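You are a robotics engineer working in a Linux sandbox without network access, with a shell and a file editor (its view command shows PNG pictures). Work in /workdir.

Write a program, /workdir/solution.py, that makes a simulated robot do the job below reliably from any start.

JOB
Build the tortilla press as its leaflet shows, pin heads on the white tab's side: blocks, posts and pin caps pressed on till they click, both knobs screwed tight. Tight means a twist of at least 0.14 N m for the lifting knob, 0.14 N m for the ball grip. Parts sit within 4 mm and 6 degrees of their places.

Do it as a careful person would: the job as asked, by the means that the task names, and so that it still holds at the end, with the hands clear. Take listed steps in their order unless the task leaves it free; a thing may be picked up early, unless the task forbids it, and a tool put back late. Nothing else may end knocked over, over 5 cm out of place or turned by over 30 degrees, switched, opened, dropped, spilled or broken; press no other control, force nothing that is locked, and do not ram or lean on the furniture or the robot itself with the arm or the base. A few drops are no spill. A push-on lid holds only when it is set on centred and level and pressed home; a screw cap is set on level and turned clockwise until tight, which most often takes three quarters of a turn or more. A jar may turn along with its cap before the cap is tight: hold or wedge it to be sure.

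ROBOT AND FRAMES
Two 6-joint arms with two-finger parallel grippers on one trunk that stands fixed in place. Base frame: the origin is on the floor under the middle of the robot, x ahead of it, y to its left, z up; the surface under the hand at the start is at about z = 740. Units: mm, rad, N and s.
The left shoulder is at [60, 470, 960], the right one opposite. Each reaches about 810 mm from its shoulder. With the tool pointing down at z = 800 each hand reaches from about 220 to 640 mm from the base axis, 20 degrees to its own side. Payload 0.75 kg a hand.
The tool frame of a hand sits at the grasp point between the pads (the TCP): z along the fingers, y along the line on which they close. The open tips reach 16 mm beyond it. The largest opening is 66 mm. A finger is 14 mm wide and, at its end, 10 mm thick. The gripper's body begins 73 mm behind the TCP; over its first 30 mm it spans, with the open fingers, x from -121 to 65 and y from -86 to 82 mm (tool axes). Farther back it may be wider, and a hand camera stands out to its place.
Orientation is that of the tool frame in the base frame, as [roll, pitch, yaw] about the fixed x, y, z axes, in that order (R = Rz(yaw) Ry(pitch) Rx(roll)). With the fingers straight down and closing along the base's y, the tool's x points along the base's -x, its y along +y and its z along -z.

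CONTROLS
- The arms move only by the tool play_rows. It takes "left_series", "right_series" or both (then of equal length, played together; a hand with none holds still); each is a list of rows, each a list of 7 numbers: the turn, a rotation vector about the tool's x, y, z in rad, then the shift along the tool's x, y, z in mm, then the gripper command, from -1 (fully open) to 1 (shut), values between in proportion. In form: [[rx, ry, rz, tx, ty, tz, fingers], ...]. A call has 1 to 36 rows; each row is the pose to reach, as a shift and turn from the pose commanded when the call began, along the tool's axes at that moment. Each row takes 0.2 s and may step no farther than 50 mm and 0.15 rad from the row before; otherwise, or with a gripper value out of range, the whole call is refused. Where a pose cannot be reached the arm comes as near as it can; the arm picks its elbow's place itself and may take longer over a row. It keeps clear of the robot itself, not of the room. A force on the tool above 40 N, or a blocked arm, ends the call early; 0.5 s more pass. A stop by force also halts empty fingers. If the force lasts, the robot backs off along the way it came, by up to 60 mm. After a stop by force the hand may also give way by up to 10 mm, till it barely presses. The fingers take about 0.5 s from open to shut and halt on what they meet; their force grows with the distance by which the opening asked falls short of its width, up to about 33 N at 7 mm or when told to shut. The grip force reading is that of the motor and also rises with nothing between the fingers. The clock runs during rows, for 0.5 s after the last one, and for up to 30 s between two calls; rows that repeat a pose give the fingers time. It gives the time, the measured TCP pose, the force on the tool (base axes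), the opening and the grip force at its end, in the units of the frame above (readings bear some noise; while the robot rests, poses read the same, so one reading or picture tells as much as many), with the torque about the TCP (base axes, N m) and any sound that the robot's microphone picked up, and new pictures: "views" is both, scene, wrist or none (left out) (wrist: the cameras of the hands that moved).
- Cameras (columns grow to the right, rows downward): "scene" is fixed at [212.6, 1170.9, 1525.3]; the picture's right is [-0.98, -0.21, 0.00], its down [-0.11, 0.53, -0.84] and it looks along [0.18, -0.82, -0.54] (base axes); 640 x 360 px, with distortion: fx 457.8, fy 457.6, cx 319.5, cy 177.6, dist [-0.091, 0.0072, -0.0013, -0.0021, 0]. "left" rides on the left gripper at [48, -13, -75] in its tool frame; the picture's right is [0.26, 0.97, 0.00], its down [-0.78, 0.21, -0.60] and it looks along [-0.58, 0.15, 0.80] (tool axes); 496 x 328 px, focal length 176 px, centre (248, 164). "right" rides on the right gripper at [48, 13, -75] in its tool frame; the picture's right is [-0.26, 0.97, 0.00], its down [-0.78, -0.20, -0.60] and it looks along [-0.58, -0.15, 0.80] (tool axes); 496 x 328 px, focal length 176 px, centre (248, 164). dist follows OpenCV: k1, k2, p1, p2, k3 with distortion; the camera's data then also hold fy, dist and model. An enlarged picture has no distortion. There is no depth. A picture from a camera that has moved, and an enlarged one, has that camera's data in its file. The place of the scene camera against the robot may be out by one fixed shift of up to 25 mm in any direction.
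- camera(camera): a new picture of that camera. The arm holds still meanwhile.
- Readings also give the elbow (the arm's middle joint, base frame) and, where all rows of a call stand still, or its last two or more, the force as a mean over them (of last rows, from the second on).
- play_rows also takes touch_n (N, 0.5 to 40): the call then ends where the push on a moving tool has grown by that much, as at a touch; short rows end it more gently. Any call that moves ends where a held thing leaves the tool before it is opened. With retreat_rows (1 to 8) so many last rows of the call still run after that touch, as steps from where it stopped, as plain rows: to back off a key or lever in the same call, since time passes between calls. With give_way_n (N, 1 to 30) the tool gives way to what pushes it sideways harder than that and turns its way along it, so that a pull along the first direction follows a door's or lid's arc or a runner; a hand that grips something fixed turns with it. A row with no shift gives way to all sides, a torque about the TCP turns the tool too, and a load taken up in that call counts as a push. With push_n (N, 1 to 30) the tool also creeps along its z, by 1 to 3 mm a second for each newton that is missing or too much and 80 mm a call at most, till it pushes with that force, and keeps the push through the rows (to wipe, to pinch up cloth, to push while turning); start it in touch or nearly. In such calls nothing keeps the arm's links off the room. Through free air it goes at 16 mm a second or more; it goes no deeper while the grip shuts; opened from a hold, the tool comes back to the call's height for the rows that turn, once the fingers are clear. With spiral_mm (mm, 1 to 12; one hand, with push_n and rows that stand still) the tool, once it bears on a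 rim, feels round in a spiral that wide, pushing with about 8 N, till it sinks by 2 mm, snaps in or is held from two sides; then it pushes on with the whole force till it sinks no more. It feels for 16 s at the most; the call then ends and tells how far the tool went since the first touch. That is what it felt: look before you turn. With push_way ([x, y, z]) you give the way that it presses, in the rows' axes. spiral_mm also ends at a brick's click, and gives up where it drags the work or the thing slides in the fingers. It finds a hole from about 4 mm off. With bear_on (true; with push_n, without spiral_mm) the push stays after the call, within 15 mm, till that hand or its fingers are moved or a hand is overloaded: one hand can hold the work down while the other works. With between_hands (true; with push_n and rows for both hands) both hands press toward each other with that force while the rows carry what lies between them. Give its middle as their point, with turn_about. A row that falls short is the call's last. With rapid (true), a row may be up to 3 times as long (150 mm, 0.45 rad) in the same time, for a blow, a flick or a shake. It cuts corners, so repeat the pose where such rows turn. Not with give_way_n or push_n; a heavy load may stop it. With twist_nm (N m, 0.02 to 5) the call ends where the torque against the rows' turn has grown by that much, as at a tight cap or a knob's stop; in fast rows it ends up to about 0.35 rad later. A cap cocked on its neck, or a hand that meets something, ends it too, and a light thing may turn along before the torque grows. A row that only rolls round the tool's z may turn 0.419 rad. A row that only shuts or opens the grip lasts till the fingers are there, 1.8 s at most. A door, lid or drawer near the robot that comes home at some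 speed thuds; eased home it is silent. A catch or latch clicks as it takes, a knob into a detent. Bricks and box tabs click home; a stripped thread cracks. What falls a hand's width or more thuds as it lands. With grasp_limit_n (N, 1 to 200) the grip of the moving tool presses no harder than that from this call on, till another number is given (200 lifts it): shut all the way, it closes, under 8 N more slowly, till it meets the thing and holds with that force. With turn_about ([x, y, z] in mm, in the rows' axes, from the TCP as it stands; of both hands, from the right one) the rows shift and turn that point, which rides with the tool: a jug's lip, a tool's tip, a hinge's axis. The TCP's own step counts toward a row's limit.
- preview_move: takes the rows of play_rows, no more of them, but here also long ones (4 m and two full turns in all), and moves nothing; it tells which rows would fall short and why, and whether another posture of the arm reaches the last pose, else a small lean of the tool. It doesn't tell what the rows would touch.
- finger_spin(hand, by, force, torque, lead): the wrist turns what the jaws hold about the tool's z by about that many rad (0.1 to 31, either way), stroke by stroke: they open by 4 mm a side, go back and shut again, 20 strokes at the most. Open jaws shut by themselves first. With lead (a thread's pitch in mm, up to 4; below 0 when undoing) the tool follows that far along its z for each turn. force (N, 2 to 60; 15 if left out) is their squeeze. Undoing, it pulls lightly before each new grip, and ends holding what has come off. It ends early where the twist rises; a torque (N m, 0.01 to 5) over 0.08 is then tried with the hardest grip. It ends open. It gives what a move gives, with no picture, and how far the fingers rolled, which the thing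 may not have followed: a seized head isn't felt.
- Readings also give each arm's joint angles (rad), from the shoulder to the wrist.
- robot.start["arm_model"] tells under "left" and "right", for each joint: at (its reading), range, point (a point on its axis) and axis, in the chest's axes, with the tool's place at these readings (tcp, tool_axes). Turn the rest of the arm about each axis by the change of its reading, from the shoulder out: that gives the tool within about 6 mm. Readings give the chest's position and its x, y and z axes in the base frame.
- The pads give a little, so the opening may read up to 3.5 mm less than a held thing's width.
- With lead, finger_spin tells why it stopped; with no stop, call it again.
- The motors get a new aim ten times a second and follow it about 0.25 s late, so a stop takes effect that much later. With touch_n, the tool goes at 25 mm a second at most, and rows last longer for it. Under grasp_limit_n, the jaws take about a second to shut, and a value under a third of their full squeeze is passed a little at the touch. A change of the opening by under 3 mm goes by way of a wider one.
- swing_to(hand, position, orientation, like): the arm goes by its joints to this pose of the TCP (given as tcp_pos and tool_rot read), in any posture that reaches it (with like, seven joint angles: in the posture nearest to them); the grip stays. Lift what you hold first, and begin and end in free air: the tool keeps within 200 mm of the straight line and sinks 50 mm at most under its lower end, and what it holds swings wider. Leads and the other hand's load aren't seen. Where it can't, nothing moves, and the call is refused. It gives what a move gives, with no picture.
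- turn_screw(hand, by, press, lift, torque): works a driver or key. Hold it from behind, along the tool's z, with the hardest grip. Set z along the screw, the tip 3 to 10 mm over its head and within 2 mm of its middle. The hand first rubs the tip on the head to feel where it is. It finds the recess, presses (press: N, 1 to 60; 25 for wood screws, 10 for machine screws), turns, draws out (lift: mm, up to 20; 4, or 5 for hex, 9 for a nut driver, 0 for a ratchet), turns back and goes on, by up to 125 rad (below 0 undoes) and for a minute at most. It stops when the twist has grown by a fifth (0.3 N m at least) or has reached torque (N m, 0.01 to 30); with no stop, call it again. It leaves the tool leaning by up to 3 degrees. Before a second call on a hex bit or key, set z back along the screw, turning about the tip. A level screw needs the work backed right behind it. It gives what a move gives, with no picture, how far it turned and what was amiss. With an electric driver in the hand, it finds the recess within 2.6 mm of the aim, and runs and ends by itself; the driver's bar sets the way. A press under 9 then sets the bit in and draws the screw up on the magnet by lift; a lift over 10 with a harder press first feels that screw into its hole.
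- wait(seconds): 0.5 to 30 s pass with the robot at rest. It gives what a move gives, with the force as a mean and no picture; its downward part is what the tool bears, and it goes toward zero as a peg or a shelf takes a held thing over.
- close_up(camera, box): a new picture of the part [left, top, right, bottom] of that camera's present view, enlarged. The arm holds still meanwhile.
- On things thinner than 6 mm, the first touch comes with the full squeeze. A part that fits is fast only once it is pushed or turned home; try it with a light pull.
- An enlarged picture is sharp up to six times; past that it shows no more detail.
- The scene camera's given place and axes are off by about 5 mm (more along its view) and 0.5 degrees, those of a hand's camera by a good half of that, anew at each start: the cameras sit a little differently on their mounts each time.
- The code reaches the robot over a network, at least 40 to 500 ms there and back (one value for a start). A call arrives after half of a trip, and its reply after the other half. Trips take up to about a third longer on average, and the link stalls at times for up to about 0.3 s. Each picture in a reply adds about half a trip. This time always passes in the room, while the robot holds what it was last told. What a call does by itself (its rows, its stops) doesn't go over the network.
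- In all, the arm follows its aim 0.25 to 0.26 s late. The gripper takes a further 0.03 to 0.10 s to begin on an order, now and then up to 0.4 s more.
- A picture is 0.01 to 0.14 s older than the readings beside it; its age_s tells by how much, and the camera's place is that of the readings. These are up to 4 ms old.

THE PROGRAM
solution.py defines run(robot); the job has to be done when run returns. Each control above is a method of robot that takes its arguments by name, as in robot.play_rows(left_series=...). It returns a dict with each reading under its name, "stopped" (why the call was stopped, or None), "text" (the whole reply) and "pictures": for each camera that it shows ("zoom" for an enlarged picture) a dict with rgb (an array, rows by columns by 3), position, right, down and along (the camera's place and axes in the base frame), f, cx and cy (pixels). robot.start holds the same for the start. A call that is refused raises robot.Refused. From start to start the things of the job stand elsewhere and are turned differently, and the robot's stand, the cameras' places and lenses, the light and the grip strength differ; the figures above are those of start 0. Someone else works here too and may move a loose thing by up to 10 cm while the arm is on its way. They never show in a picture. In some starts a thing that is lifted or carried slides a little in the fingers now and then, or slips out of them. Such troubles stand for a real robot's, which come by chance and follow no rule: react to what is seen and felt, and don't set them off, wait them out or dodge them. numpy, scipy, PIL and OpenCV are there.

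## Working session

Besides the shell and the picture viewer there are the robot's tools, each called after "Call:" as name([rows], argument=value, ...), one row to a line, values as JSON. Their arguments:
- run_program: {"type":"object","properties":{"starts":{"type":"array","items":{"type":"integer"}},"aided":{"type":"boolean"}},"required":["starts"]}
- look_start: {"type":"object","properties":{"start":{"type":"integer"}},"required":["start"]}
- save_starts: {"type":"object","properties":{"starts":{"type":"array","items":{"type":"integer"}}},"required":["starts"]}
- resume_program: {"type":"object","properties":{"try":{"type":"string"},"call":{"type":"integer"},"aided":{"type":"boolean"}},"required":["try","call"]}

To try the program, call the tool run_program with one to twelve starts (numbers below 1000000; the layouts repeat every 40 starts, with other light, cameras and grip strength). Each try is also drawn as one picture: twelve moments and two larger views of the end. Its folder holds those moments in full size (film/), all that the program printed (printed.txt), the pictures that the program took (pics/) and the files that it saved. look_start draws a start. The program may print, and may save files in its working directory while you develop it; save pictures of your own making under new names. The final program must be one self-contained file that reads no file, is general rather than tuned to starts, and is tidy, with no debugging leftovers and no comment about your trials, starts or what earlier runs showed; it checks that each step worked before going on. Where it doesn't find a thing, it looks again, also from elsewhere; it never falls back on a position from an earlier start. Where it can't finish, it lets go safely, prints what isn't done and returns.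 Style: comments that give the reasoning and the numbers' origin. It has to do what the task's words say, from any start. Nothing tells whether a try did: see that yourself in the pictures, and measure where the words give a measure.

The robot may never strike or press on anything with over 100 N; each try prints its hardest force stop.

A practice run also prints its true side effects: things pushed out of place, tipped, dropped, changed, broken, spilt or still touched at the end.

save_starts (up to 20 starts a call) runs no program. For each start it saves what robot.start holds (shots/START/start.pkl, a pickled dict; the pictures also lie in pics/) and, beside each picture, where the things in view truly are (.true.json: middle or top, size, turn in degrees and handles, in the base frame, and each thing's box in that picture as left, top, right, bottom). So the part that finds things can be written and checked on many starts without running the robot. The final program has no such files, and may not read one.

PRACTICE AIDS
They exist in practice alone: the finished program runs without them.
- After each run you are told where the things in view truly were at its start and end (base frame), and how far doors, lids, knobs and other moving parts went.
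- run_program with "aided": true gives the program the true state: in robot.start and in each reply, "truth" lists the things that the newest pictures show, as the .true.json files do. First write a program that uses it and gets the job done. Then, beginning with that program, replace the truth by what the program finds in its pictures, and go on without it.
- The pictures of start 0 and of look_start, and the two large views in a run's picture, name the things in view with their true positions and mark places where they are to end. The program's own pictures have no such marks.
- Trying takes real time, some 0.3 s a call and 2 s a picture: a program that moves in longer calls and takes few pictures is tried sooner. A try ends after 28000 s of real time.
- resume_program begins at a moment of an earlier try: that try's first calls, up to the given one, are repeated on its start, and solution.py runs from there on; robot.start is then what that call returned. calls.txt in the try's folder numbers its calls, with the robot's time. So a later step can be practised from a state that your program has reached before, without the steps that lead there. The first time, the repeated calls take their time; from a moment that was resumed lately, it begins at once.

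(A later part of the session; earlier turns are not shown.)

```bash
cd /workdir; cat src/g_plan.py
```

```text
# ----------------------------------------------------------------------------------------------
# Ways to hold the parts, and the choice among them
# ----------------------------------------------------------------------------------------------
PINCH = 10.0     # the pads take a part about this far along the fingers from the TCP
RELAY = 1.5      # what a stop on the way costs, in the measure of Arm.effort


class Grip:
    """The tool's pose in a part's frame. The fingers close along one of the part's axes. They come
    down along another, leaning by some degrees, till their lowest corner is level with a point."""

    def __init__(self, point, closing, up, lean, width, room=12.0, cost=0.0):
        R = np.array([np.cross(closing, -up), closing, -up]).T @ rot(-lean * DEG * Y)
        corner = (16 - PINCH) * np.cos(lean * DEG) + 7 * abs(np.sin(lean * DEG))
        self.pose = frame(R, point + corner * up - PINCH * R[:, 2])
        self.width, self.opening, self.cost = width, min(width + room, OPEN), cost
        self.up, self.square = up, self

    def slanted(self, degrees):
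        """The same grip with the hand leaning sideways, for a part that is out of reach otherwise.
        The part tips as the pads shut, and ends in the square grip."""
        grip = copy.copy(self)
        along = unit(np.cross(self.pose[:3, 1], self.up))
        pinch = apply(self.pose, PINCH * Z)
        lift = (self.opening / 2 + 10) * abs(np.sin(degrees * DEG)) - 1.5
        grip.pose = shift(*(pinch + lift * self.up)) @ turn(degrees * DEG * along) @ shift(*-pinch) @ self.pose
        grip.cost = self.cost + abs(degrees) / 8
        return grip


def grips_of(kind):
    """The grips with which a part can be fitted."""
    ways = {"block": [(8 * Z, Y, Z, 16), (8 * Z, X, Z, 40)],
            "post": [(32 * Z, Y, Z, 16), (48 * Z, Y, Z, 16, 12, 0.2), (32 * Z, X, Z, 40)],
            "disc": [((0, -89, 6.5), Y, Z, 15), ((0, -89, 5), X, Z, 22, 12, 1.0)],
            "plate": [((-4, 0, 23), Y, Z, 30)],
            "lever": [((30, 0, 4), Y, Z, 20), ((-10, 0, 4), Y, Z, 20, 12, 0.5), ((-50, 0, 4), Y, Z, 20, 12, 2.0)],
            "long pin": [((0, 6, -8), X, -Y, 17, 8)],
            "short pin": [((0, 6, -8), X, -Y, 17, 8)],
            "cap": [((0, 3, 11), X, -Y, 16, 8)],
            "knob": [(7 * Z, Y, Z, 24.5)],
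            "ball": [(16 * Z, Y, Z, 30)]}[kind]
    sides = (1,) if kind in ("block", "post", "knob", "ball") else (1, -1)
    grips = [Grip(point, side * closing, up, lean, *more) for point, closing, up, *more in ways for side in sides
             for lean in (0, 12, 24, 34, 42, -12, -24, -34)]
    # The camera looks towards the tool's -x, where it should see the end that has to go in.
    ahead, cost = {"plate": (-X, 1.0), "lever": (X, 1.0), "long pin": (Z, 6.0), "short pin": (Z, 6.0)}.get(kind, (X, 0))
    for grip in grips:
        grip.cost += cost * (grip.pose[:3, 0] @ ahead > 0)
    return grips


def spare_grips(kind):
    """Grips that only move a part on the table: on a pin's shank, on the lever's ends, and from all
    round on what may have fallen over. Over a table the hand can lean by 50 degrees to the camera's
    side and by 40 to the other, which is just a quarter turn. The fingertips stay 3 mm inside the
    part's faces, so that it can be set down on any of them."""
    if kind in ("lever", *PIN_LENGTH):
        ways = [(x * X + 4 * Z, Y, Z, 20) for x in (70, -75)] if kind == "lever" else [((0, 3.5, 27), X, -Y, 8)]
        return [Grip(point, side * closing, up, lean, width, cost=3.0) for point, closing, up, width in ways
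                for side in (1, -1) for lean in (0, 24, 42, -24)]
    middle, halves = {"block": (13 * Z, (20, 8, 13)), "post": (38 * Z, (20, 8, 27)), "knob": (10 * Z, (12.25, 12.25, 10)),
                      "ball": (24.5 * Z, (15, 15, 15)), "cap": (7.5 * Z, (8, 8, 7.5))}.get(kind, (None, None))
    grips = []
    for closing in () if middle is None else (X,) if kind in ROUND else (X, Y):
        for quarter, lean in itertools.product(range(4), (0, 20, 40, -20, -40)):
            grip = Grip(middle, closing, rot(quarter * np.pi / 2 * closing) @ Z, lean, 2 * closing @ halves, cost=1.0)
            across, _, along = np.abs(grip.pose[:3, :3].T)
            over = (16 - PINCH) * along + 7 * across - np.array(halves) + 3
            back = max(0, *(over / np.maximum(along, 0.3))[along > 0.3])
            grip.pose[:3, 3] = middle - (PINCH + back) * grip.pose[:3, 2]
            grips.append(grip)
    return grips


def prods_at(point, up, out, face):
    """Poses of the shut fingers that bear on a face, given by points, and reach down to a point of it."""
    backs, prods = np.arange(-8, 30, 0.5), []
    for yaw, lean in itertools.product(range(0, 360, 30), (0, 14, 28, 42, -14, -28)):
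        prod = Grip(point, rot(yaw * DEG * up) @ X, up, lean, 0, 0)
        points = apply(inv(prod.pose), face - backs[:, None, None] * out)
        inside = np.any([(piece.distance(points) < 0).any(1) for piece in hand(0).pieces], 0)
        if inside.any() and backs[inside].max() < 14:
            prod.pose = moved(prod.pose, backs[inside].max() * out)
            prods.append(prod)
    return prods


def prods_of(kind):
    """The prods on a pin's head, on the top of a block or post, and on the base's two end faces."""
    def grid(x, y, z):
        return np.array(list(itertools.product(x, y, z)))

    if kind in PIN_LENGTH:
        return prods_at(np.array([0, 5, -HEAD]), -Y, -Z, np.vstack([ring(8, 16), ring(4, 8)]) - HEAD * Z)
    if kind == "base":
        return [prod for end in (-1, 1) for y in (-45, 0, 45)
                for prod in prods_at(np.array([115 * end, y, 6]), Z, end * X, grid([115 * end], y + np.arange(-24, 25, 3), range(2, 21, 3)))]
    top = SHAPES[kind].pieces[0].high[2]
    return prods_at(top * Z, Z, Z, grid(np.linspace(-12, 12, 9), np.linspace(-7, 7, 5), [top]))


GRIPS = {kind: grips_of(kind) for kind in SHAPES if kind not in ("base", "rest")}
ALL_GRIPS = {kind: grips + spare_grips(kind) for kind, grips in GRIPS.items()}
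PRODS = {kind: prods_of(kind) for kind in ("base", "block", "post", *PIN_LENGTH)}
# Points on the underside of the hand, no more than 45 mm apart.
UNDERSIDE = np.array([(x, y, z) for xs, ys, z in (((-35, 0, 35), (-86, -43, 0, 43, 86), -73), ((68,), (-28, 0, 28), -68),
                                                  ((-78, -121), (-26, 0, 26), -92), ((-22, 22), (-40, 0, 40), -40),
                                                  ((-121, 38), (0,), -152)) for x in xs for y in ys], float)


def awkward(arm, tools):
    """A leaning tool sees and presses less well, and a slanting grip rolls the part as it shuts."""
    cost = arm.effort(tools) + 2 * (1 + tools[..., 2, 2]) + 6 * tools[..., 2, 1] ** 2
    return np.where((tools[..., 2, 2] < -0.6) & (abs(tools[..., 2, 1]) < 0.6), cost, np.inf)


def lies_well(kind, pose):
    return abs(pose[2, 2] - LAYS[kind][0][2, 2]) < 0.3


def turned_on(kind, lay):
    """The likenesses of a part on the table. A round one that lies is only taken from above."""
    poses = likenesses(kind, lay)
    return poses[[0, 12]] if kind in ROUND and abs(lay[2, 2]) < 0.9 else poses


class Hold:
    """One hand on a part that stands in some pose."""

    def __init__(self, cost=np.inf, arm=None, grip=None, pose=None):
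        self.cost, self.arm, self.grip, self.pose = cost, arm, grip, pose


def cheapest(holds):
    return min(holds, key=lambda hold: hold.cost, default=Hold())


def best_route(first, costs, last, relay):
    """The cheapest way from a part's place to its goal with up to three stops, as (way to hold it,
    spot) for each setting down and each taking up. first, costs and last tell what each way to hold
    it costs at its place, at each spot and at the goal."""
    to_go, onward, route = [last], [], []
    for _ in range(3):
        onward.append((costs + to_go[-1][:, None]).min(0) + relay)
        to_go.append(np.minimum(last, (costs + onward[-1]).min(1)))
    way = np.argmin(first + to_go[3])
    for stops in (3, 2, 1) if np.isfinite(first[way] + to_go[3][way]) else ():
        if to_go[stops][way] < last[way]:
            spot = np.argmin(costs[way] + onward[stops - 1])
            taker = np.argmin(costs[:, spot] + to_go[stops - 1])
            route, way = route + [(way, spot), (taker, spot)], taker
    return route


class Planner:
    def __init__(self, world):
        self.world = world

    def hold(self, arm, part, grip, poses, opening, more=(), before=40 * Z):
        """Of some poses of a part, the one in which an arm holds it best by a grip. The hand must
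        also reach a place before it, from which it comes."""
        obstacles, best = self.world.obstacles(skip=[part]) + list(more), Hold()
        costs = awkward(arm, np.array([np.eye(4), shift(*before)])[:, None] @ poses @ grip.pose).max(0) + grip.cost / 2
        for k in np.argsort(costs):
            if costs[k] >= best.cost:
                break
            tools = [moved(poses[k] @ grip.pose, lift * Z) for lift in (0, 25)]
            room = min(nearest(palm(round(opening)), tool, obstacles, 14) for tool in tools)
            cost = costs[k] + ((14 - room) / 6) ** 2
            if room < 4 or cost >= best.cost:
                continue
            room = min(nearest(hand(round(opening)), tool, obstacles, 5) for tool in tools)
            sight = apply(tools[1], arm.mount.value[:3, 3]), apply(poses[k], part.shape.middle)
            hidden = any(shape.hides(apply(inv(pose), sight[1:]), apply(inv(pose), sight[0]))[0] for shape, pose in obstacles)
            # A fingertip that may graze something is a last resort.
            cost += (5 - room) / 8 + 3 * max(1 - room, 0) + hidden
            if room > -1 and cost < best.cost:
                best = Hold(cost, arm, grip, poses[k])
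        return best

    def prod(self, part, pose, arms, more=()):
        """The best way to push on a part with the shut fingers."""
        best, before = Hold(), 30 * Z - 12 * (pose[:3, 2] if part.kind in PIN_LENGTH else -Z)
        ways = [(awkward(arm, pose @ prod.pose), arm, prod) for arm in arms for prod in PRODS[part.kind]]
        for cost, arm, prod in sorted(ways, key=lambda way: way[0]):
            if cost < best.cost:
                best = cheapest([best, self.hold(arm, part, prod, pose[None], 0, more, before)])
        if best.arm is None:
            raise Trouble(f"no hand can push the {part.kind}")
        return best

    def takes(self, part):
        poses, arms, grips = likenesses(part.kind, part.pose), self.world.arms, ALL_GRIPS[part.kind]
        takes = [self.hold(arm, part, grip, poses, grip.opening) for arm in arms for grip in grips]
        if cheapest(takes).cost > 1.5 and part.holder is None:
            takes += [self.hold(arm, part, grip.slanted(degrees), poses, grip.opening)
                      for arm in arms for grip in grips for degrees in (12, -12, 22, -22)]
        return [take for take in takes if take.arm]

    def puts(self, part, goal, before):
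        # What is to be screwed on must lie along the wrist's axis.
        goals, grips = likenesses(part.kind, goal), GRIPS[part.kind][:1 if part.kind in ("knob", "ball") else None]
        puts = [self.hold(arm, part, grip, goals, grip.width + 6, before=before) for arm in self.world.arms for grip in grips]
        return [put for put in puts if put.arm]

    def plan(self, part, puts, relay):
        """What it costs to bring a part to its goal, how to take it up, how to put it down, and
        whether that is at the goal. Where no hand does well at both ends, it is put down on the way,
        where the other hand or another grip gets it; relay is what that costs."""
        takes, ways = self.takes(part), list(itertools.product(self.world.arms, ALL_GRIPS[part.kind]))
        takes = [cheapest(take for take in takes if (take.arm, take.grip.square) == way) for way in ways]
        puts = [cheapest(put for put in puts if (put.arm, put.grip) == way) for way in ways]
        first, last = np.array([take.cost for take in takes]), 2 * np.array([put.cost for put in puts])
        best = np.argmin(first + last)
        for margin in (20, 8) if first[best] + last[best] > first.min() + last.min() + relay else ():
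            lays = LAYS[part.kind][:1 if lies_well(part.kind, part.pose) else None]
            spots, costs = self.spots(part, lays, [(arm, grip.pose, grip.opening) for arm, grip in ways], margin)
            costs, checked = costs + [[grip.cost / 2] for _, grip in ways], {}
            # These costs are rough. The best route is checked, till it holds no great surprise.
            for count in range(300):
                route = best_route(first, costs, last, relay)
                for way, k in set(route) - set(checked):
                    checked[way, k] = self.stop(part, spots[k], *ways[way])
                worse = [stop for stop in route if checked[stop].cost > costs[stop] + 1 + count / 20]
                for way, k in worse:
                    costs[way, k] = checked[way, k].cost
                    costs[way] += 0.03
                if route and not worse:
                    cost = first[route[0][0]] + sum(costs[stop] + relay / 2 for stop in route) + last[route[-1][0]]
                    return cost, takes[route[0][0]], checked[route[0]], False
                if not route:
                    break
            if np.isfinite(first[best] + last[best]):
                break
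        return first[best] + last[best], takes[best], puts[best], True

    def stop(self, part, poses, arm, grip):
        """A hold at a place on the table. The hand should stay 12 mm from all else there."""
        hold = self.hold(arm, part, grip, poses, grip.opening)
        if hold.arm:
            room = gap_between(hand(round(grip.opening)), hold.pose @ grip.pose, self.world.obstacles(skip=[part]), 12)
            hold.cost += ((12 - room) / 4) ** 2 if room > 5 else np.inf
        return hold

    def aside(self, arm, shun):
        """A place for a load, held as it is now; near the hand, but not near some points. If it has
        slid up between the fingers, it is let go up to 10 mm above the table."""
        part, obstacles = arm.load, self.world.obstacles(skip=[arm.load])
        pose, opening = likenesses(part.kind, part.pose)[0], round(min(arm.gap + 12, OPEN))
        tool, lays = inv(pose) @ arm.pose, []
        for lay in LAYS[part.kind]:
            lowest = max(apply(alike @ tool, hand(opening).corners)[:, 2].min() for alike in turned_on(part.kind, lay))
            lays.append(moved(lay, np.clip(TABLE + 2 - lowest, 0, 10) * Z))
        spots, (costs,) = self.spots(part, lays, [(arm, tool, opening)])
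        places, tipped = np.array([poses[0, :3, 3] for poses in spots]), [not lies_well(part.kind, poses[0]) for poses in spots]
        costs += np.linalg.norm(places - part.middle, axis=1) / 250 + 2 * np.array(tipped)
        costs += sum(3 * (np.linalg.norm(places - point, axis=1) < reach + part.shape.reach) for point, reach in shun)
        for k in np.argsort(costs)[:min(300, np.isfinite(costs).sum())]:
            spot = spots[k][np.argmin(awkward(arm, spots[k] @ tool))]
            if gap_between(hand(opening), spot @ tool, obstacles, 10) >= 10:
                return spot @ inv(pose) @ part.pose
        raise Trouble(f"there is no room to put the {part.kind} down")

    def stroke(self, part):
        """The hold for screwing a knob, and how far the wrist can roll to either side from it. The
        fingers, 4 mm open, keep as far from the rest of the press as leaves a useful stroke."""
        grip, obstacles, best = GRIPS[part.kind][0], self.world.obstacles(skip=[part]), (Hold(), 0.0)
        step, poses = np.pi / 12, likenesses(part.kind, part.pose)
        rooms = np.array([nearest(hand(round(grip.width + 9)), moved(pose @ grip.pose, -6 * Z), obstacles, 9) for pose in poses])
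        for arm in self.world.arms:
            costs, rolls = awkward(arm, poses @ grip.pose), arm.angles(poses @ grip.pose)[:, 5]
            for k, half in itertools.product(range(24), range(1, 7)):
                span = np.arange(k - half, k + half + 1) % 24
                cost = costs[span].mean() + 4 / half + ((9 - rooms[span].min()) / 4) ** 2
                if rooms[span].min() > 1.5 and np.ptp(rolls[span]) < 4 and cost < best[0].cost:
                    best = (Hold(cost, arm, grip, poses[k]), half * step)
        if best[0].arm is None:
            raise Trouble(f"there is no room to turn the {part.kind}")
        return best

    def spots(self, part, lays, ways, margin=20):
        """Free places on the table for a part, each as the poses in which it looks the same there,
        and what each way to hold it (arm, tool in the part's frame, opening) costs at each."""
        tops, wide = self.world.tops([part], margin), self.world.tops([part], 20)
        places = np.array([(*self.world.corner + (x, y), 0) for x in range(35, 380, 25) for y in range(35, 750, 25)])
        spots, costs = [], []
        for lay in lays:
            stands = part.kind in ROUND and abs(lay[2, 2]) > 0.9
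            turns = [turn(yaw * DEG * Z) @ lay for yaw in range(0, 1 if stands else 360, 18)]
            poses = np.array([moved(pose, place) for pose in turns
                              for place in places[(tops(apply(pose, part.shape.skin[::3]) + places[:, None]) <= TABLE).all(1)]])
            poses = poses.reshape(-1, 1, 4, 4) @ inv(lay) @ turned_on(part.kind, lay)
            spots += list(poses)
            # What is dropped near an edge may fall off the table.
            risk = np.clip(1 - (poses[:, 0, :2] @ np.r_[part.shape.middle, 1] - self.world.corner).min(1) / 120, 0, 1) ** 2
            costs.append([risk + self.costs_at(arm, poses @ tool, opening, tops, wide).min(1) for arm, tool, opening in ways])
        return spots, np.hstack(costs)

    def costs_at(self, arm, tools, opening, tops, wide):
        costs = np.full(tools.shape[:2], np.inf)
        near = tools[..., 2, 2] < -0.6
        costs[near] = awkward(arm, tools[near])
        near = costs < 3
        points = np.vstack([UNDERSIDE, [(0, side * (opening / 2 + 8), 16) for side in (1, -1)]])
        points = np.swapaxes(tools[near][:, :3, :3] @ points.T + tools[near][:, :3, 3:], 1, 2)
        body = (points[:, :-2, 2] - wide(points[:, :-2], edges=False)).min(1)
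        tips = (points[:, -2:, 2] - tops(points[:, -2:], edges=False)).min(1)
        costs[near] += np.where((body > 5) & (tips > 1), np.clip(1 - body / 30, 0, 1), np.inf)
        return np.where(near, costs, np.inf)

    def slide(self, base, plate, tasks):
        """Where the press has to stand for the first of some tasks, and if it may be for the others
        too: the hold on the plate's pad that takes it there, and its poses on the way. None if it
        stands well."""
        world, start, limits = self.world, base.pose, (np.inf, 12.0, 12.0)
        if tasks[0].costs(start) < 3 and self.plan(tasks[0].part, tasks[0].puts(start), RELAY)[0] < 10:
            return None
        steps = np.array([(0, 0, 0), *itertools.product(range(-120, 61, 10), range(-280, 41, 20), range(-90, 91, 10))])
        poses, takes = slid(start, steps), sorted(self.takes(plate), key=lambda take: take.cost)[:10]
        working = sum(np.minimum(task.costs(poses), limit) for task, limit in zip(tasks, limits))
        holding = np.array([take.cost + awkward(take.arm, poses @ plate.place.value @ take.grip.pose) for take in takes])
        # A turn strains the blocks more than a shift does.
        sliding = 4 + holding.min(0, initial=np.inf) / 2 + np.hypot(*steps.T[:2]) / 250 + np.abs(steps[:, 2]) / 30
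        sliding[0] = 0
        # It goes straight, or sideways last, or sideways first. It should stay 12 mm from the rest and
        # 20 mm from the table's edges; the ball can be moved out of the way.
        shares, ways = np.linspace(0, 1, 13)[:, None], {0: None}
        turns = [np.vstack([shares * first, first + shares * (1 - first)]) for first in np.array([(0.5,) * 3, (1, 0, 1), (0, 1, 0)])]
        rest, ball = (world.distances(thing for thing in world.all(kind) if thing.root is not base) for kind in ("rest", "ball"))
        for k in 1 + np.flatnonzero(np.isfinite(working + sliding)[1:]):
            options = slid(start, steps[k] * np.array(turns))
            rim = np.swapaxes(options[..., :2, :] @ PRESS_RIM.T, -1, -2)
            edges = np.minimum(rim - world.corner, world.corner + (395, 775) - rim)[..., :-3, :].min((1, 2, 3))
            costs = (np.clip(12 - rest(rim).min((1, 2)), 0, None) / 5) ** 2 + (np.clip(20 - edges, 0, None) / 5) ** 2
            costs += 2 * RELAY * (ball(rim).min((1, 2)) < 15) + [0, 0.2, 0.2]
            ways[k], sliding[k] = options[np.argmin(costs)], sliding[k] + costs.min()
        # What it takes to fetch the parts is worked out for few places, and taken to hold round each.
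        best, guesses = (np.inf, None), working + sliding
        for tried in range(40):
            k = np.argmin(guesses)
            if guesses[k] >= min(best[0] - tried / 3, 50):
                break
            take, cost = takes[np.argmin(holding[:, k])] if k else None, np.inf
            if not take or np.isfinite(take.arm.effort(ways[k] @ plate.place.value @ take.grip.pose)).all():
                base.place.value = poses[k]
                cost = sliding[k] + sum(min(self.plan(task.part, task.puts(poses[k]), RELAY)[0], limit)
                                        for task, limit in zip(tasks, limits))
                base.place.value = start
            if cost < best[0]:
                best = (cost, take and (take, ways[k]))
            guesses += np.clip(cost - guesses[k], 0, 8) * np.exp(-(((steps - steps[k]) / (50, 50, 30)) ** 2).sum(1))
            guesses[k] = np.inf
        if np.isinf(best[0]):
            raise Trouble("there is no room to slide the press to where the hands can work on it")
        return best[1]


def slid(pose, steps):
    """A level pose after each of some steps: x, y and a turn in degrees."""
    poses, yaw = np.tile(pose, steps.shape[:-1] + (1, 1)), yaw_of(pose) + steps[..., 2] * DEG
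    poses[..., 0, 0], poses[..., 0, 1], poses[..., 1, 0], poses[..., 1, 1] = np.cos(yaw), -np.sin(yaw), np.sin(yaw), np.cos(yaw)
    poses[..., :2, 3] += steps[..., :2]
    return poses


# Points round the base's board, and last on the tab, which may hang over the table's edge.
PRESS_RIM = np.array([(x, y, 0, 1) for x in np.linspace(-115, 115, 13) for y in np.linspace(-75, 75, 9)
                      if abs(x) == 115 or abs(y) == 75] + [(x, -97, 0, 1) for x in (-11, 0, 11)])


class Capping:
    """A pin slides freely in its holes, so one hand has to back its head while the other presses
    the cap on. These are the pairs of poses, on the press, in which the two hands keep clear of
    the press and of each other."""

    def __init__(self, planner, pin, cap):
        self.planner, self.part, base = planner, cap, pin.root
        press = [(thing.shape, inv(base.pose) @ thing.pose) for thing in planner.world.things
                 if thing.root is base and thing is not pin]

        def clear(tool, opening, room):
            return (gap_between(hand(opening), tool, press, room) >= room and gap_between(palm(opening), tool, press, 6) >= 6
                    and apply(tool, HAND_CORNERS)[:, 2].min() > 5)

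        self.holds = [(grip, seat) for seat in likenesses("cap", CAP_SEATS[pin.kind])[[0, 1, -1]] for grip in GRIPS["cap"]
                      if clear(seat @ grip.pose, 21, 1.5)]
        stops = [PIN_SEATS[pin.kind] @ prod.pose for prod in PRODS[pin.kind]]
        self.stops = np.array([tool for tool in stops if clear(tool, 0, 3)])
        self.apart = np.array([[gap_between(hand(0), stop, [(hand(21), seat @ grip.pose)], 9) >= 9 for stop in self.stops]
                               for grip, seat in self.holds])

    def ways(self, poses):
        """For poses of the press: each arm, grip and seat for the cap, with its costs. Both hands
        come from above and from the pin's ends."""
        def costs(arm, tool, out):
            return np.maximum(awkward(arm, poses @ tool), awkward(arm, poses @ moved(tool, (0, out, 30))))

        for arm in self.planner.world.arms:
            backing = np.array([costs(self.planner.world.other(arm), stop, -12) for stop in self.stops])
            for (grip, seat), apart in zip(self.holds, self.apart):
                yield arm, grip, seat, 2 * costs(arm, seat @ grip.pose, 17) + backing[apart].min(0, initial=np.inf)

    def costs(self, poses):
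        return np.min([costs for *_, costs in self.ways(poses)], 0)

    def puts(self, pose):
        return [Hold(cost / 2, arm, grip, pose @ seat) for arm, grip, seat, cost in self.ways(pose)
                if np.isfinite(cost) and self.planner.hold(arm, self.part, grip, (pose @ seat)[None], 21).arm]


class Crowning:
    """The same for the ball grip, which takes one hand."""
    SEAT = LEVER_SEAT @ shift(*LEVER_STUD)

    def __init__(self, planner, ball):
        self.planner, self.part = planner, ball

    def costs(self, poses):
        tools = poses[..., None, :, :] @ likenesses("ball", self.SEAT)[::3] @ GRIPS["ball"][0].pose
        return 2 * np.min([awkward(arm, tools).min(-1) for arm in self.planner.world.arms], 0)

    def puts(self, pose):
        return self.planner.puts(self.part, pose @ self.SEAT, 40 * Z)
```

```bash
cd /workdir; cat src/d_belief.py src/f_world.py
```

```text
# ----------------------------------------------------------------------------------------------
# What is known: a Kalman filter over the arms' errors and the poses of all things
# ----------------------------------------------------------------------------------------------
class Belief:
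    """The unknowns come in sixes. Each six belongs to an Offset, which holds its best value."""
    SIZE = 6 * 32

    def __init__(self):
        self.cover, self.offsets = np.zeros((self.SIZE, self.SIZE)), []

    def spread(self, rates):
        return rates @ self.cover @ rates.T

    def settle(self, rates, before, change, after):
        """Something that depends on the unknowns by these rates was known with the covariance
        before. A measurement changed it, and left the covariance after."""
        gain = self.cover @ rates.T @ np.linalg.inv(before)
        for offset, step in zip(self.offsets, (gain @ change).reshape(-1, 6)):
            offset.nudge(step)
        cover = self.cover - gain @ (before - after) @ gain.T
        self.cover = (cover + cover.T) / 2

    def observe(self, rates, miss, errors):
        before = self.spread(rates) + np.diag(np.square(errors))
        self.settle(rates, before, np.asarray(miss, float), 0 * before)


class Offset:
    """Six unknowns: a pose, or a value for each joint."""

    def __init__(self, belief, value, spread):
        self.belief, self.slot = belief, slice(6 * len(belief.offsets), 6 * len(belief.offsets) + 6)
        belief.offsets.append(self)
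        self.rates = np.eye(belief.SIZE)[self.slot]
        self.reset(value, spread)

    def nudge(self, step):
        self.value = nudged(self.value, step) if self.value.ndim == 2 else self.value + step

    def loosen(self, spread, keep=1.0):
        self.belief.cover[self.slot] *= keep
        self.belief.cover[:, self.slot] *= keep
        self.belief.cover[self.slot, self.slot] += spread

    def reset(self, value, spread):
        self.value = np.array(value, float)
        self.loosen(spread, keep=0.0)

    def follow(self, value, rates):
        """From now on it stands for something that depends on the unknowns by these rates."""
        change = np.eye(self.belief.SIZE)
        change[self.slot] = rates
        self.value, self.belief.cover = value, change @ self.belief.cover @ change.T

    def upon(self, pose, rates):
        return pose @ self.value, carry(self.value) @ rates + self.rates


def relative(outer, inner):
    """One (pose, rates) pair as seen from another."""
    pose = inv(outer[0]) @ inner[0]
    return pose, inner[1] - carry(pose) @ outer[1]


ROOM = (np.eye(4), np.zeros((6, Belief.SIZE)))


class Thing:
    """A part. It rides on its holder: an arm, another part, or nothing."""

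    def __init__(self, belief, kind, pose, spread):
        self.kind, self.holder, self.place = kind, None, Offset(belief, pose, spread)

    def shape(self):
        return SHAPES[self.kind]

    @property
    def pose(self):
        return self.place.value if self.holder is None else self.holder.pose @ self.place.value

    @property
    def root(self):
        return self.holder.root if isinstance(self.holder, Thing) else self

    @property
    def middle(self):
        return apply(self.pose, self.shape.middle)

    def known(self):
        return self.place.upon(*(ROOM if self.holder is None else self.holder.known()))

    def ride_on(self, holder):
        self.place.follow(*relative(ROOM if holder is None else holder.known(), self.known()))
        self.holder = holder

    def loosen(self, shifts, degrees):
        """It may have moved by so much, about its middle and along the room's axes."""
        self.place.loosen(carried(spread_of(shifts, degrees), inv(shift(*self.middle)) @ self.pose))
# ----------------------------------------------------------------------------------------------
# The room: what is in the way, and what the cameras see of it
# ----------------------------------------------------------------------------------------------
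FOREARM_SHAPE = Shape([box((-35, 35), (-35, 35), (-30, FOREARM))], margin=5)


def gap_between(shape, pose, others, enough):
    """The clearance between a shape and others, or enough."""
    points = apply(pose, shape.skin)
    low, high = points.min(0), points.max(0)
    for other, other_pose in others:
        middle = apply(other_pose, other.middle)
        if enough > 0 and np.linalg.norm(middle - middle.clip(low, high)) < other.reach + enough:
            enough = other.distance(apply(inv(other_pose), points), enough)
            enough = shape.distance(apply(inv(pose) @ other_pose, other.skin), enough)
    return enough


def nearest(shape, pose, others, enough):
    """The same, with the table among the others."""
    return gap_between(shape, pose, others, min(enough, (shape.skin @ pose[2, :3]).min() + pose[2, 3] - TABLE))


def least_support(kind):
    """True fits have a support of 0.65 and more, false ones up to 0.55. Steel shows its edges less well."""
    return 0.35 if kind in PIN_LENGTH else 0.58


class World:
    def __init__(self, robot):
        self.link, self.belief, self.things = Link(robot), Belief(), []
        self.corner = np.full(2, np.inf)   # of the table, nearest and farthest right, once it has been seen
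        self.arms = self.link.arms = [Arm(self.link, self.belief, self.corner, side, robot.start) for side in ("left", "right")]

    def other(self, arm):
        return self.arms[arm is self.arms[0]]

    def all(self, kind):
        return [thing for thing in self.things if thing.kind == kind]

    # Moving about
    def obstacles(self, arm=None, skip=()):
        found = [(thing.shape, thing.pose) for thing in self.things if thing not in skip and not (arm and thing is arm.load)]
        if arm:
            other = self.other(arm)
            posture = other.true_posture(other.q)
            found += [(hand(round(other.gap)), other.pose), (FOREARM_SHAPE, frame(posture.fore, posture.elbow))]
        return found

    def tops(self, skip, margin):
        """A function that tells how high the things within a margin of points stand. Beyond the
        table's edges, and by the leaflet and the next kit, nothing can be put down."""
        image = np.full((330, 200), TABLE, np.float32)
        pieces = [apply(pose, piece.corners) for shape, pose in self.obstacles(skip=skip) for piece in shape.pieces]
        for corners in sorted(pieces, key=lambda corners: corners[:, 2].max()):
            outline = cv2.convexHull(np.round((corners[:, :2] - (100, -500)) / 4).astype(np.int32))
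            cv2.fillConvexPoly(image, outline, float(corners[:, 2].max()))
        image = cv2.dilate(image, cv2.getStructuringElement(cv2.MORPH_ELLIPSE, (margin // 2 + 1,) * 2))

        def tops(points, edges=True):
            cells = np.round((points[..., :2] - (100, -500)) / 4).astype(int).clip(0, (199, 329))
            off = edges & ((points[..., :2] < self.corner + margin + 5) | (points[..., :2] > self.corner + (385, 755))).any(-1)
            return np.where(off, np.inf, image[cells[..., 1], cells[..., 0]])

        return tops

    def distances(self, things):
        """A function that tells how far points lie from these things, seen from above; negative inside."""
        image = np.ones((660, 400), np.uint8)
        for thing in things:
            outline = cv2.convexHull(np.round((apply(thing.pose, thing.shape.corners)[:, :2] - (100, -500)) / 2).astype(np.int32))
            cv2.fillConvexPoly(image, outline, 0)
        image = 2 * (cv2.distanceTransform(image, cv2.DIST_L2, 5) - cv2.distanceTransform(1 - image, cv2.DIST_L2, 5)).clip(-99, 99)

        def distances(points):
            cells = np.round((points[..., :2] - (100, -500)) / 2).astype(int).clip(0, (399, 659))
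            return image[cells[..., 1], cells[..., 0]]

        return distances

    def clearance(self, arm, tools, enough, skip=()):
        """How near the hand and its load come to anything in these poses, or enough."""
        if not arm.has_room(np.array(tools), 10).all():
            return 0.0
        obstacles = self.obstacles(arm, skip)
        for tool in tools:
            enough = nearest(hand(round(max(arm.gap, arm.opening))), tool, obstacles, enough)
            if arm.load:
                enough = nearest(arm.load.shape, tool @ arm.load.place.value, obstacles, enough)
        return enough

    def travel(self, arm, goal):
        """Up, across by the joints, and down; no higher than is needed to pass 20 mm clear of
        everything, so that a part that slips has no long fall."""
        start = arm.pose
        lowest = min(start[2, 3], goal[2, 3])
        for height in np.arange(lowest, max(lowest + 1, TABLE + 300), 20):
            first, last = arm.raised(start, height), arm.raised(goal, height)
            a, b = arm.solve(first), arm.solve(last)
            coarse = [arm.pose_at(q) for q in np.linspace(a, b, 9)]
            steps = np.array([difference(*pair) for pair in zip(coarse, coarse[1:])]).reshape(8, 2, 3)
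            count = int(8 * (np.linalg.norm(steps, axis=2) / [44, 0.135]).max()) + 1
            if self.clearance(arm, [arm.pose_at(q) for q in np.linspace(a, b, 2 * count + 1)], 20) >= 20:
                break
        path = [arm.q] + ([] if first is start else arm.line(first, 200, ease=False))
        path += list(np.linspace(a, b, count + 1)[1:])
        path += [] if last is goal else arm.line(goal, 200, ease=False, start=last)
        # Shorter steps at the end, so that the arm doesn't swing past the goal.
        arm.follow(path[1:-1] + [path[-2] + share * (path[-1] - path[-2]) for share in (0.6, 0.9, 1.0)])

    def park(self, arm):
        goal = frame(DOWN, (330, 440 * arm.sign, TABLE + 270))
        if np.linalg.norm(arm.pose[:3, 3] - goal[:3, 3]) > 50:
            self.travel(arm, goal)

    # Seeing
    def blockers(self, arm, thing):
        back = inv(arm.eye)
        others = self.obstacles(arm, [thing])
        if arm.load not in (None, thing):
            others.append((arm.load.shape, arm.load.pose))
        return [(fingers(round(arm.gap)), inv(arm.mount.value))] + [(shape, back @ pose) for shape, pose in others]

    def expect(self, arm, thing):
        """Where a thing should show in the camera's frame, the rates, and how sure that is. Its edges
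        show within 0.15 mm of where they are, or 0.5 mm on steel, and its distance within 0.6 %."""
        guess, rates = relative(arm.known_eye(), thing.known())
        blur, sight = 0.5 if thing.kind in PIN_LENGTH else 0.15, np.r_[inv(guess)[:3, 3] - thing.shape.middle, 0, 0, 0]
        own = spread_of(blur / 2, blur / thing.shape.reach / DEG) + 0.006 ** 2 * np.outer(sight, sight)
        return guess, rates, self.belief.spread(rates) + own

    def frame_up(self, arm, thing, start=None):
        """A picture of what can be seen of a thing."""
        guess, _, spread = self.expect(arm, thing)
        if start is not None:
            guess, spread = inv(arm.eye) @ start, spread_of(1, 1)
        outline = Outline(arm.lens, thing.shape, guess, self.blockers(arm, thing), spacing=2)
        points = apply(arm.eye @ guess, outline.points if len(outline.points) > 3 else thing.shape.corners)
        return arm.shoot(points, 4 + 2.5 * np.sqrt(np.trace(spread[:3, :3]) / 2))

    def see(self, arm, thing, start=None):
        """Finds a thing near where it is expected, or near a start, and learns from it."""
        picture = self.frame_up(arm, thing, start)
        guess, rates, spread = self.expect(arm, thing)
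        fit = Fit([picture], thing.shape, guess, spread, self.blockers(arm, thing), start if start is None else inv(arm.eye) @ start)
        found = fit.support >= least_support(thing.kind) and fit.surprise < 5.5
        if found:
            self.belief.settle(rates, spread, own_difference(guess, fit.pose), fit.spread)
        return found

    def best_of(self, arm, thing, shape, picture, guesses, riders=()):
        """Of several (pose in the room, spread) guesses for a thing, the one that fits best: its
        index and its fit. A few edges fit anywhere, so they count for less. Riders only hide it."""
        back, blockers = inv(arm.eye), self.blockers(arm, thing)
        fits = [Fit([picture], shape, back @ pose, spread,
                    blockers + [(part.shape, back @ pose @ inv(thing.pose) @ part.pose) for part in riders])
                for pose, spread in guesses]
        for fit in fits:
            fit.support *= min(fit.count / 40, 1) * (fit.surprise < 5.5)
        return max(enumerate(fits), key=lambda entry: entry[1].support * (1 + entry[1].details / 2))

    def in_sight(self, arm, thing):
        """How many mm of a thing's edges the camera should see."""
        outline = Outline(arm.lens, thing.shape, self.expect(arm, thing)[0], self.blockers(arm, thing), most=2000)
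        return np.sum(4 / outline.scale)

    def find_fingers(self, arm):
        """The fingertips in the picture tell how the camera sits on the hand."""
        shape = fingers(round(arm.gap))
        picture = arm.shoot(apply(arm.pose, [(0, side * (arm.gap / 2 + 8), 8) for side in (1, -1)]), 12)
        guess, rates = relative(arm.known_eye(), arm.known())
        spread = self.belief.spread(rates) + spread_of(0.3, 0.1)
        fit = Fit([picture], shape, guess, spread)
        if fit.support > 0.6:
            self.belief.settle(rates, spread, own_difference(guess, fit.pose), fit.spread)
        return fit.support > 0.6

    def overlook(self, target, distance, arms, heading=0.0):
        """Brings a camera to where it has a point in the open band above the fingers, and gives its
        arm. If it can, it looks from the robot's side, or from so many degrees round from there."""
        views = []
        for arm, yaw, lean in itertools.product(arms, range(-180, 180, 20), (0, 10, 20, 32, 44, -12, -24)):
            R = rot((heading + yaw) * DEG * Z) @ DOWN @ rot(-lean * DEG * Y)
            sight = np.array([-np.sin(13 * DEG), 0, np.cos(13 * DEG)])
            tool = frame(R, target - R @ (arm.mount.value[:3, 3] + distance * sight))
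            views.append((arm.effort(tool) + abs(yaw) / 60 + (lean / 30) ** 2, arm, tool))
        for cost, arm, tool in sorted(views, key=lambda view: view[0]):
            if np.isfinite(cost) and nearest(hand(OPEN), tool, self.obstacles(), 25) >= 25:
                self.park(self.other(arm))
                arm.opening = OPEN
                self.travel(arm, tool)
                return arm
        return None
```

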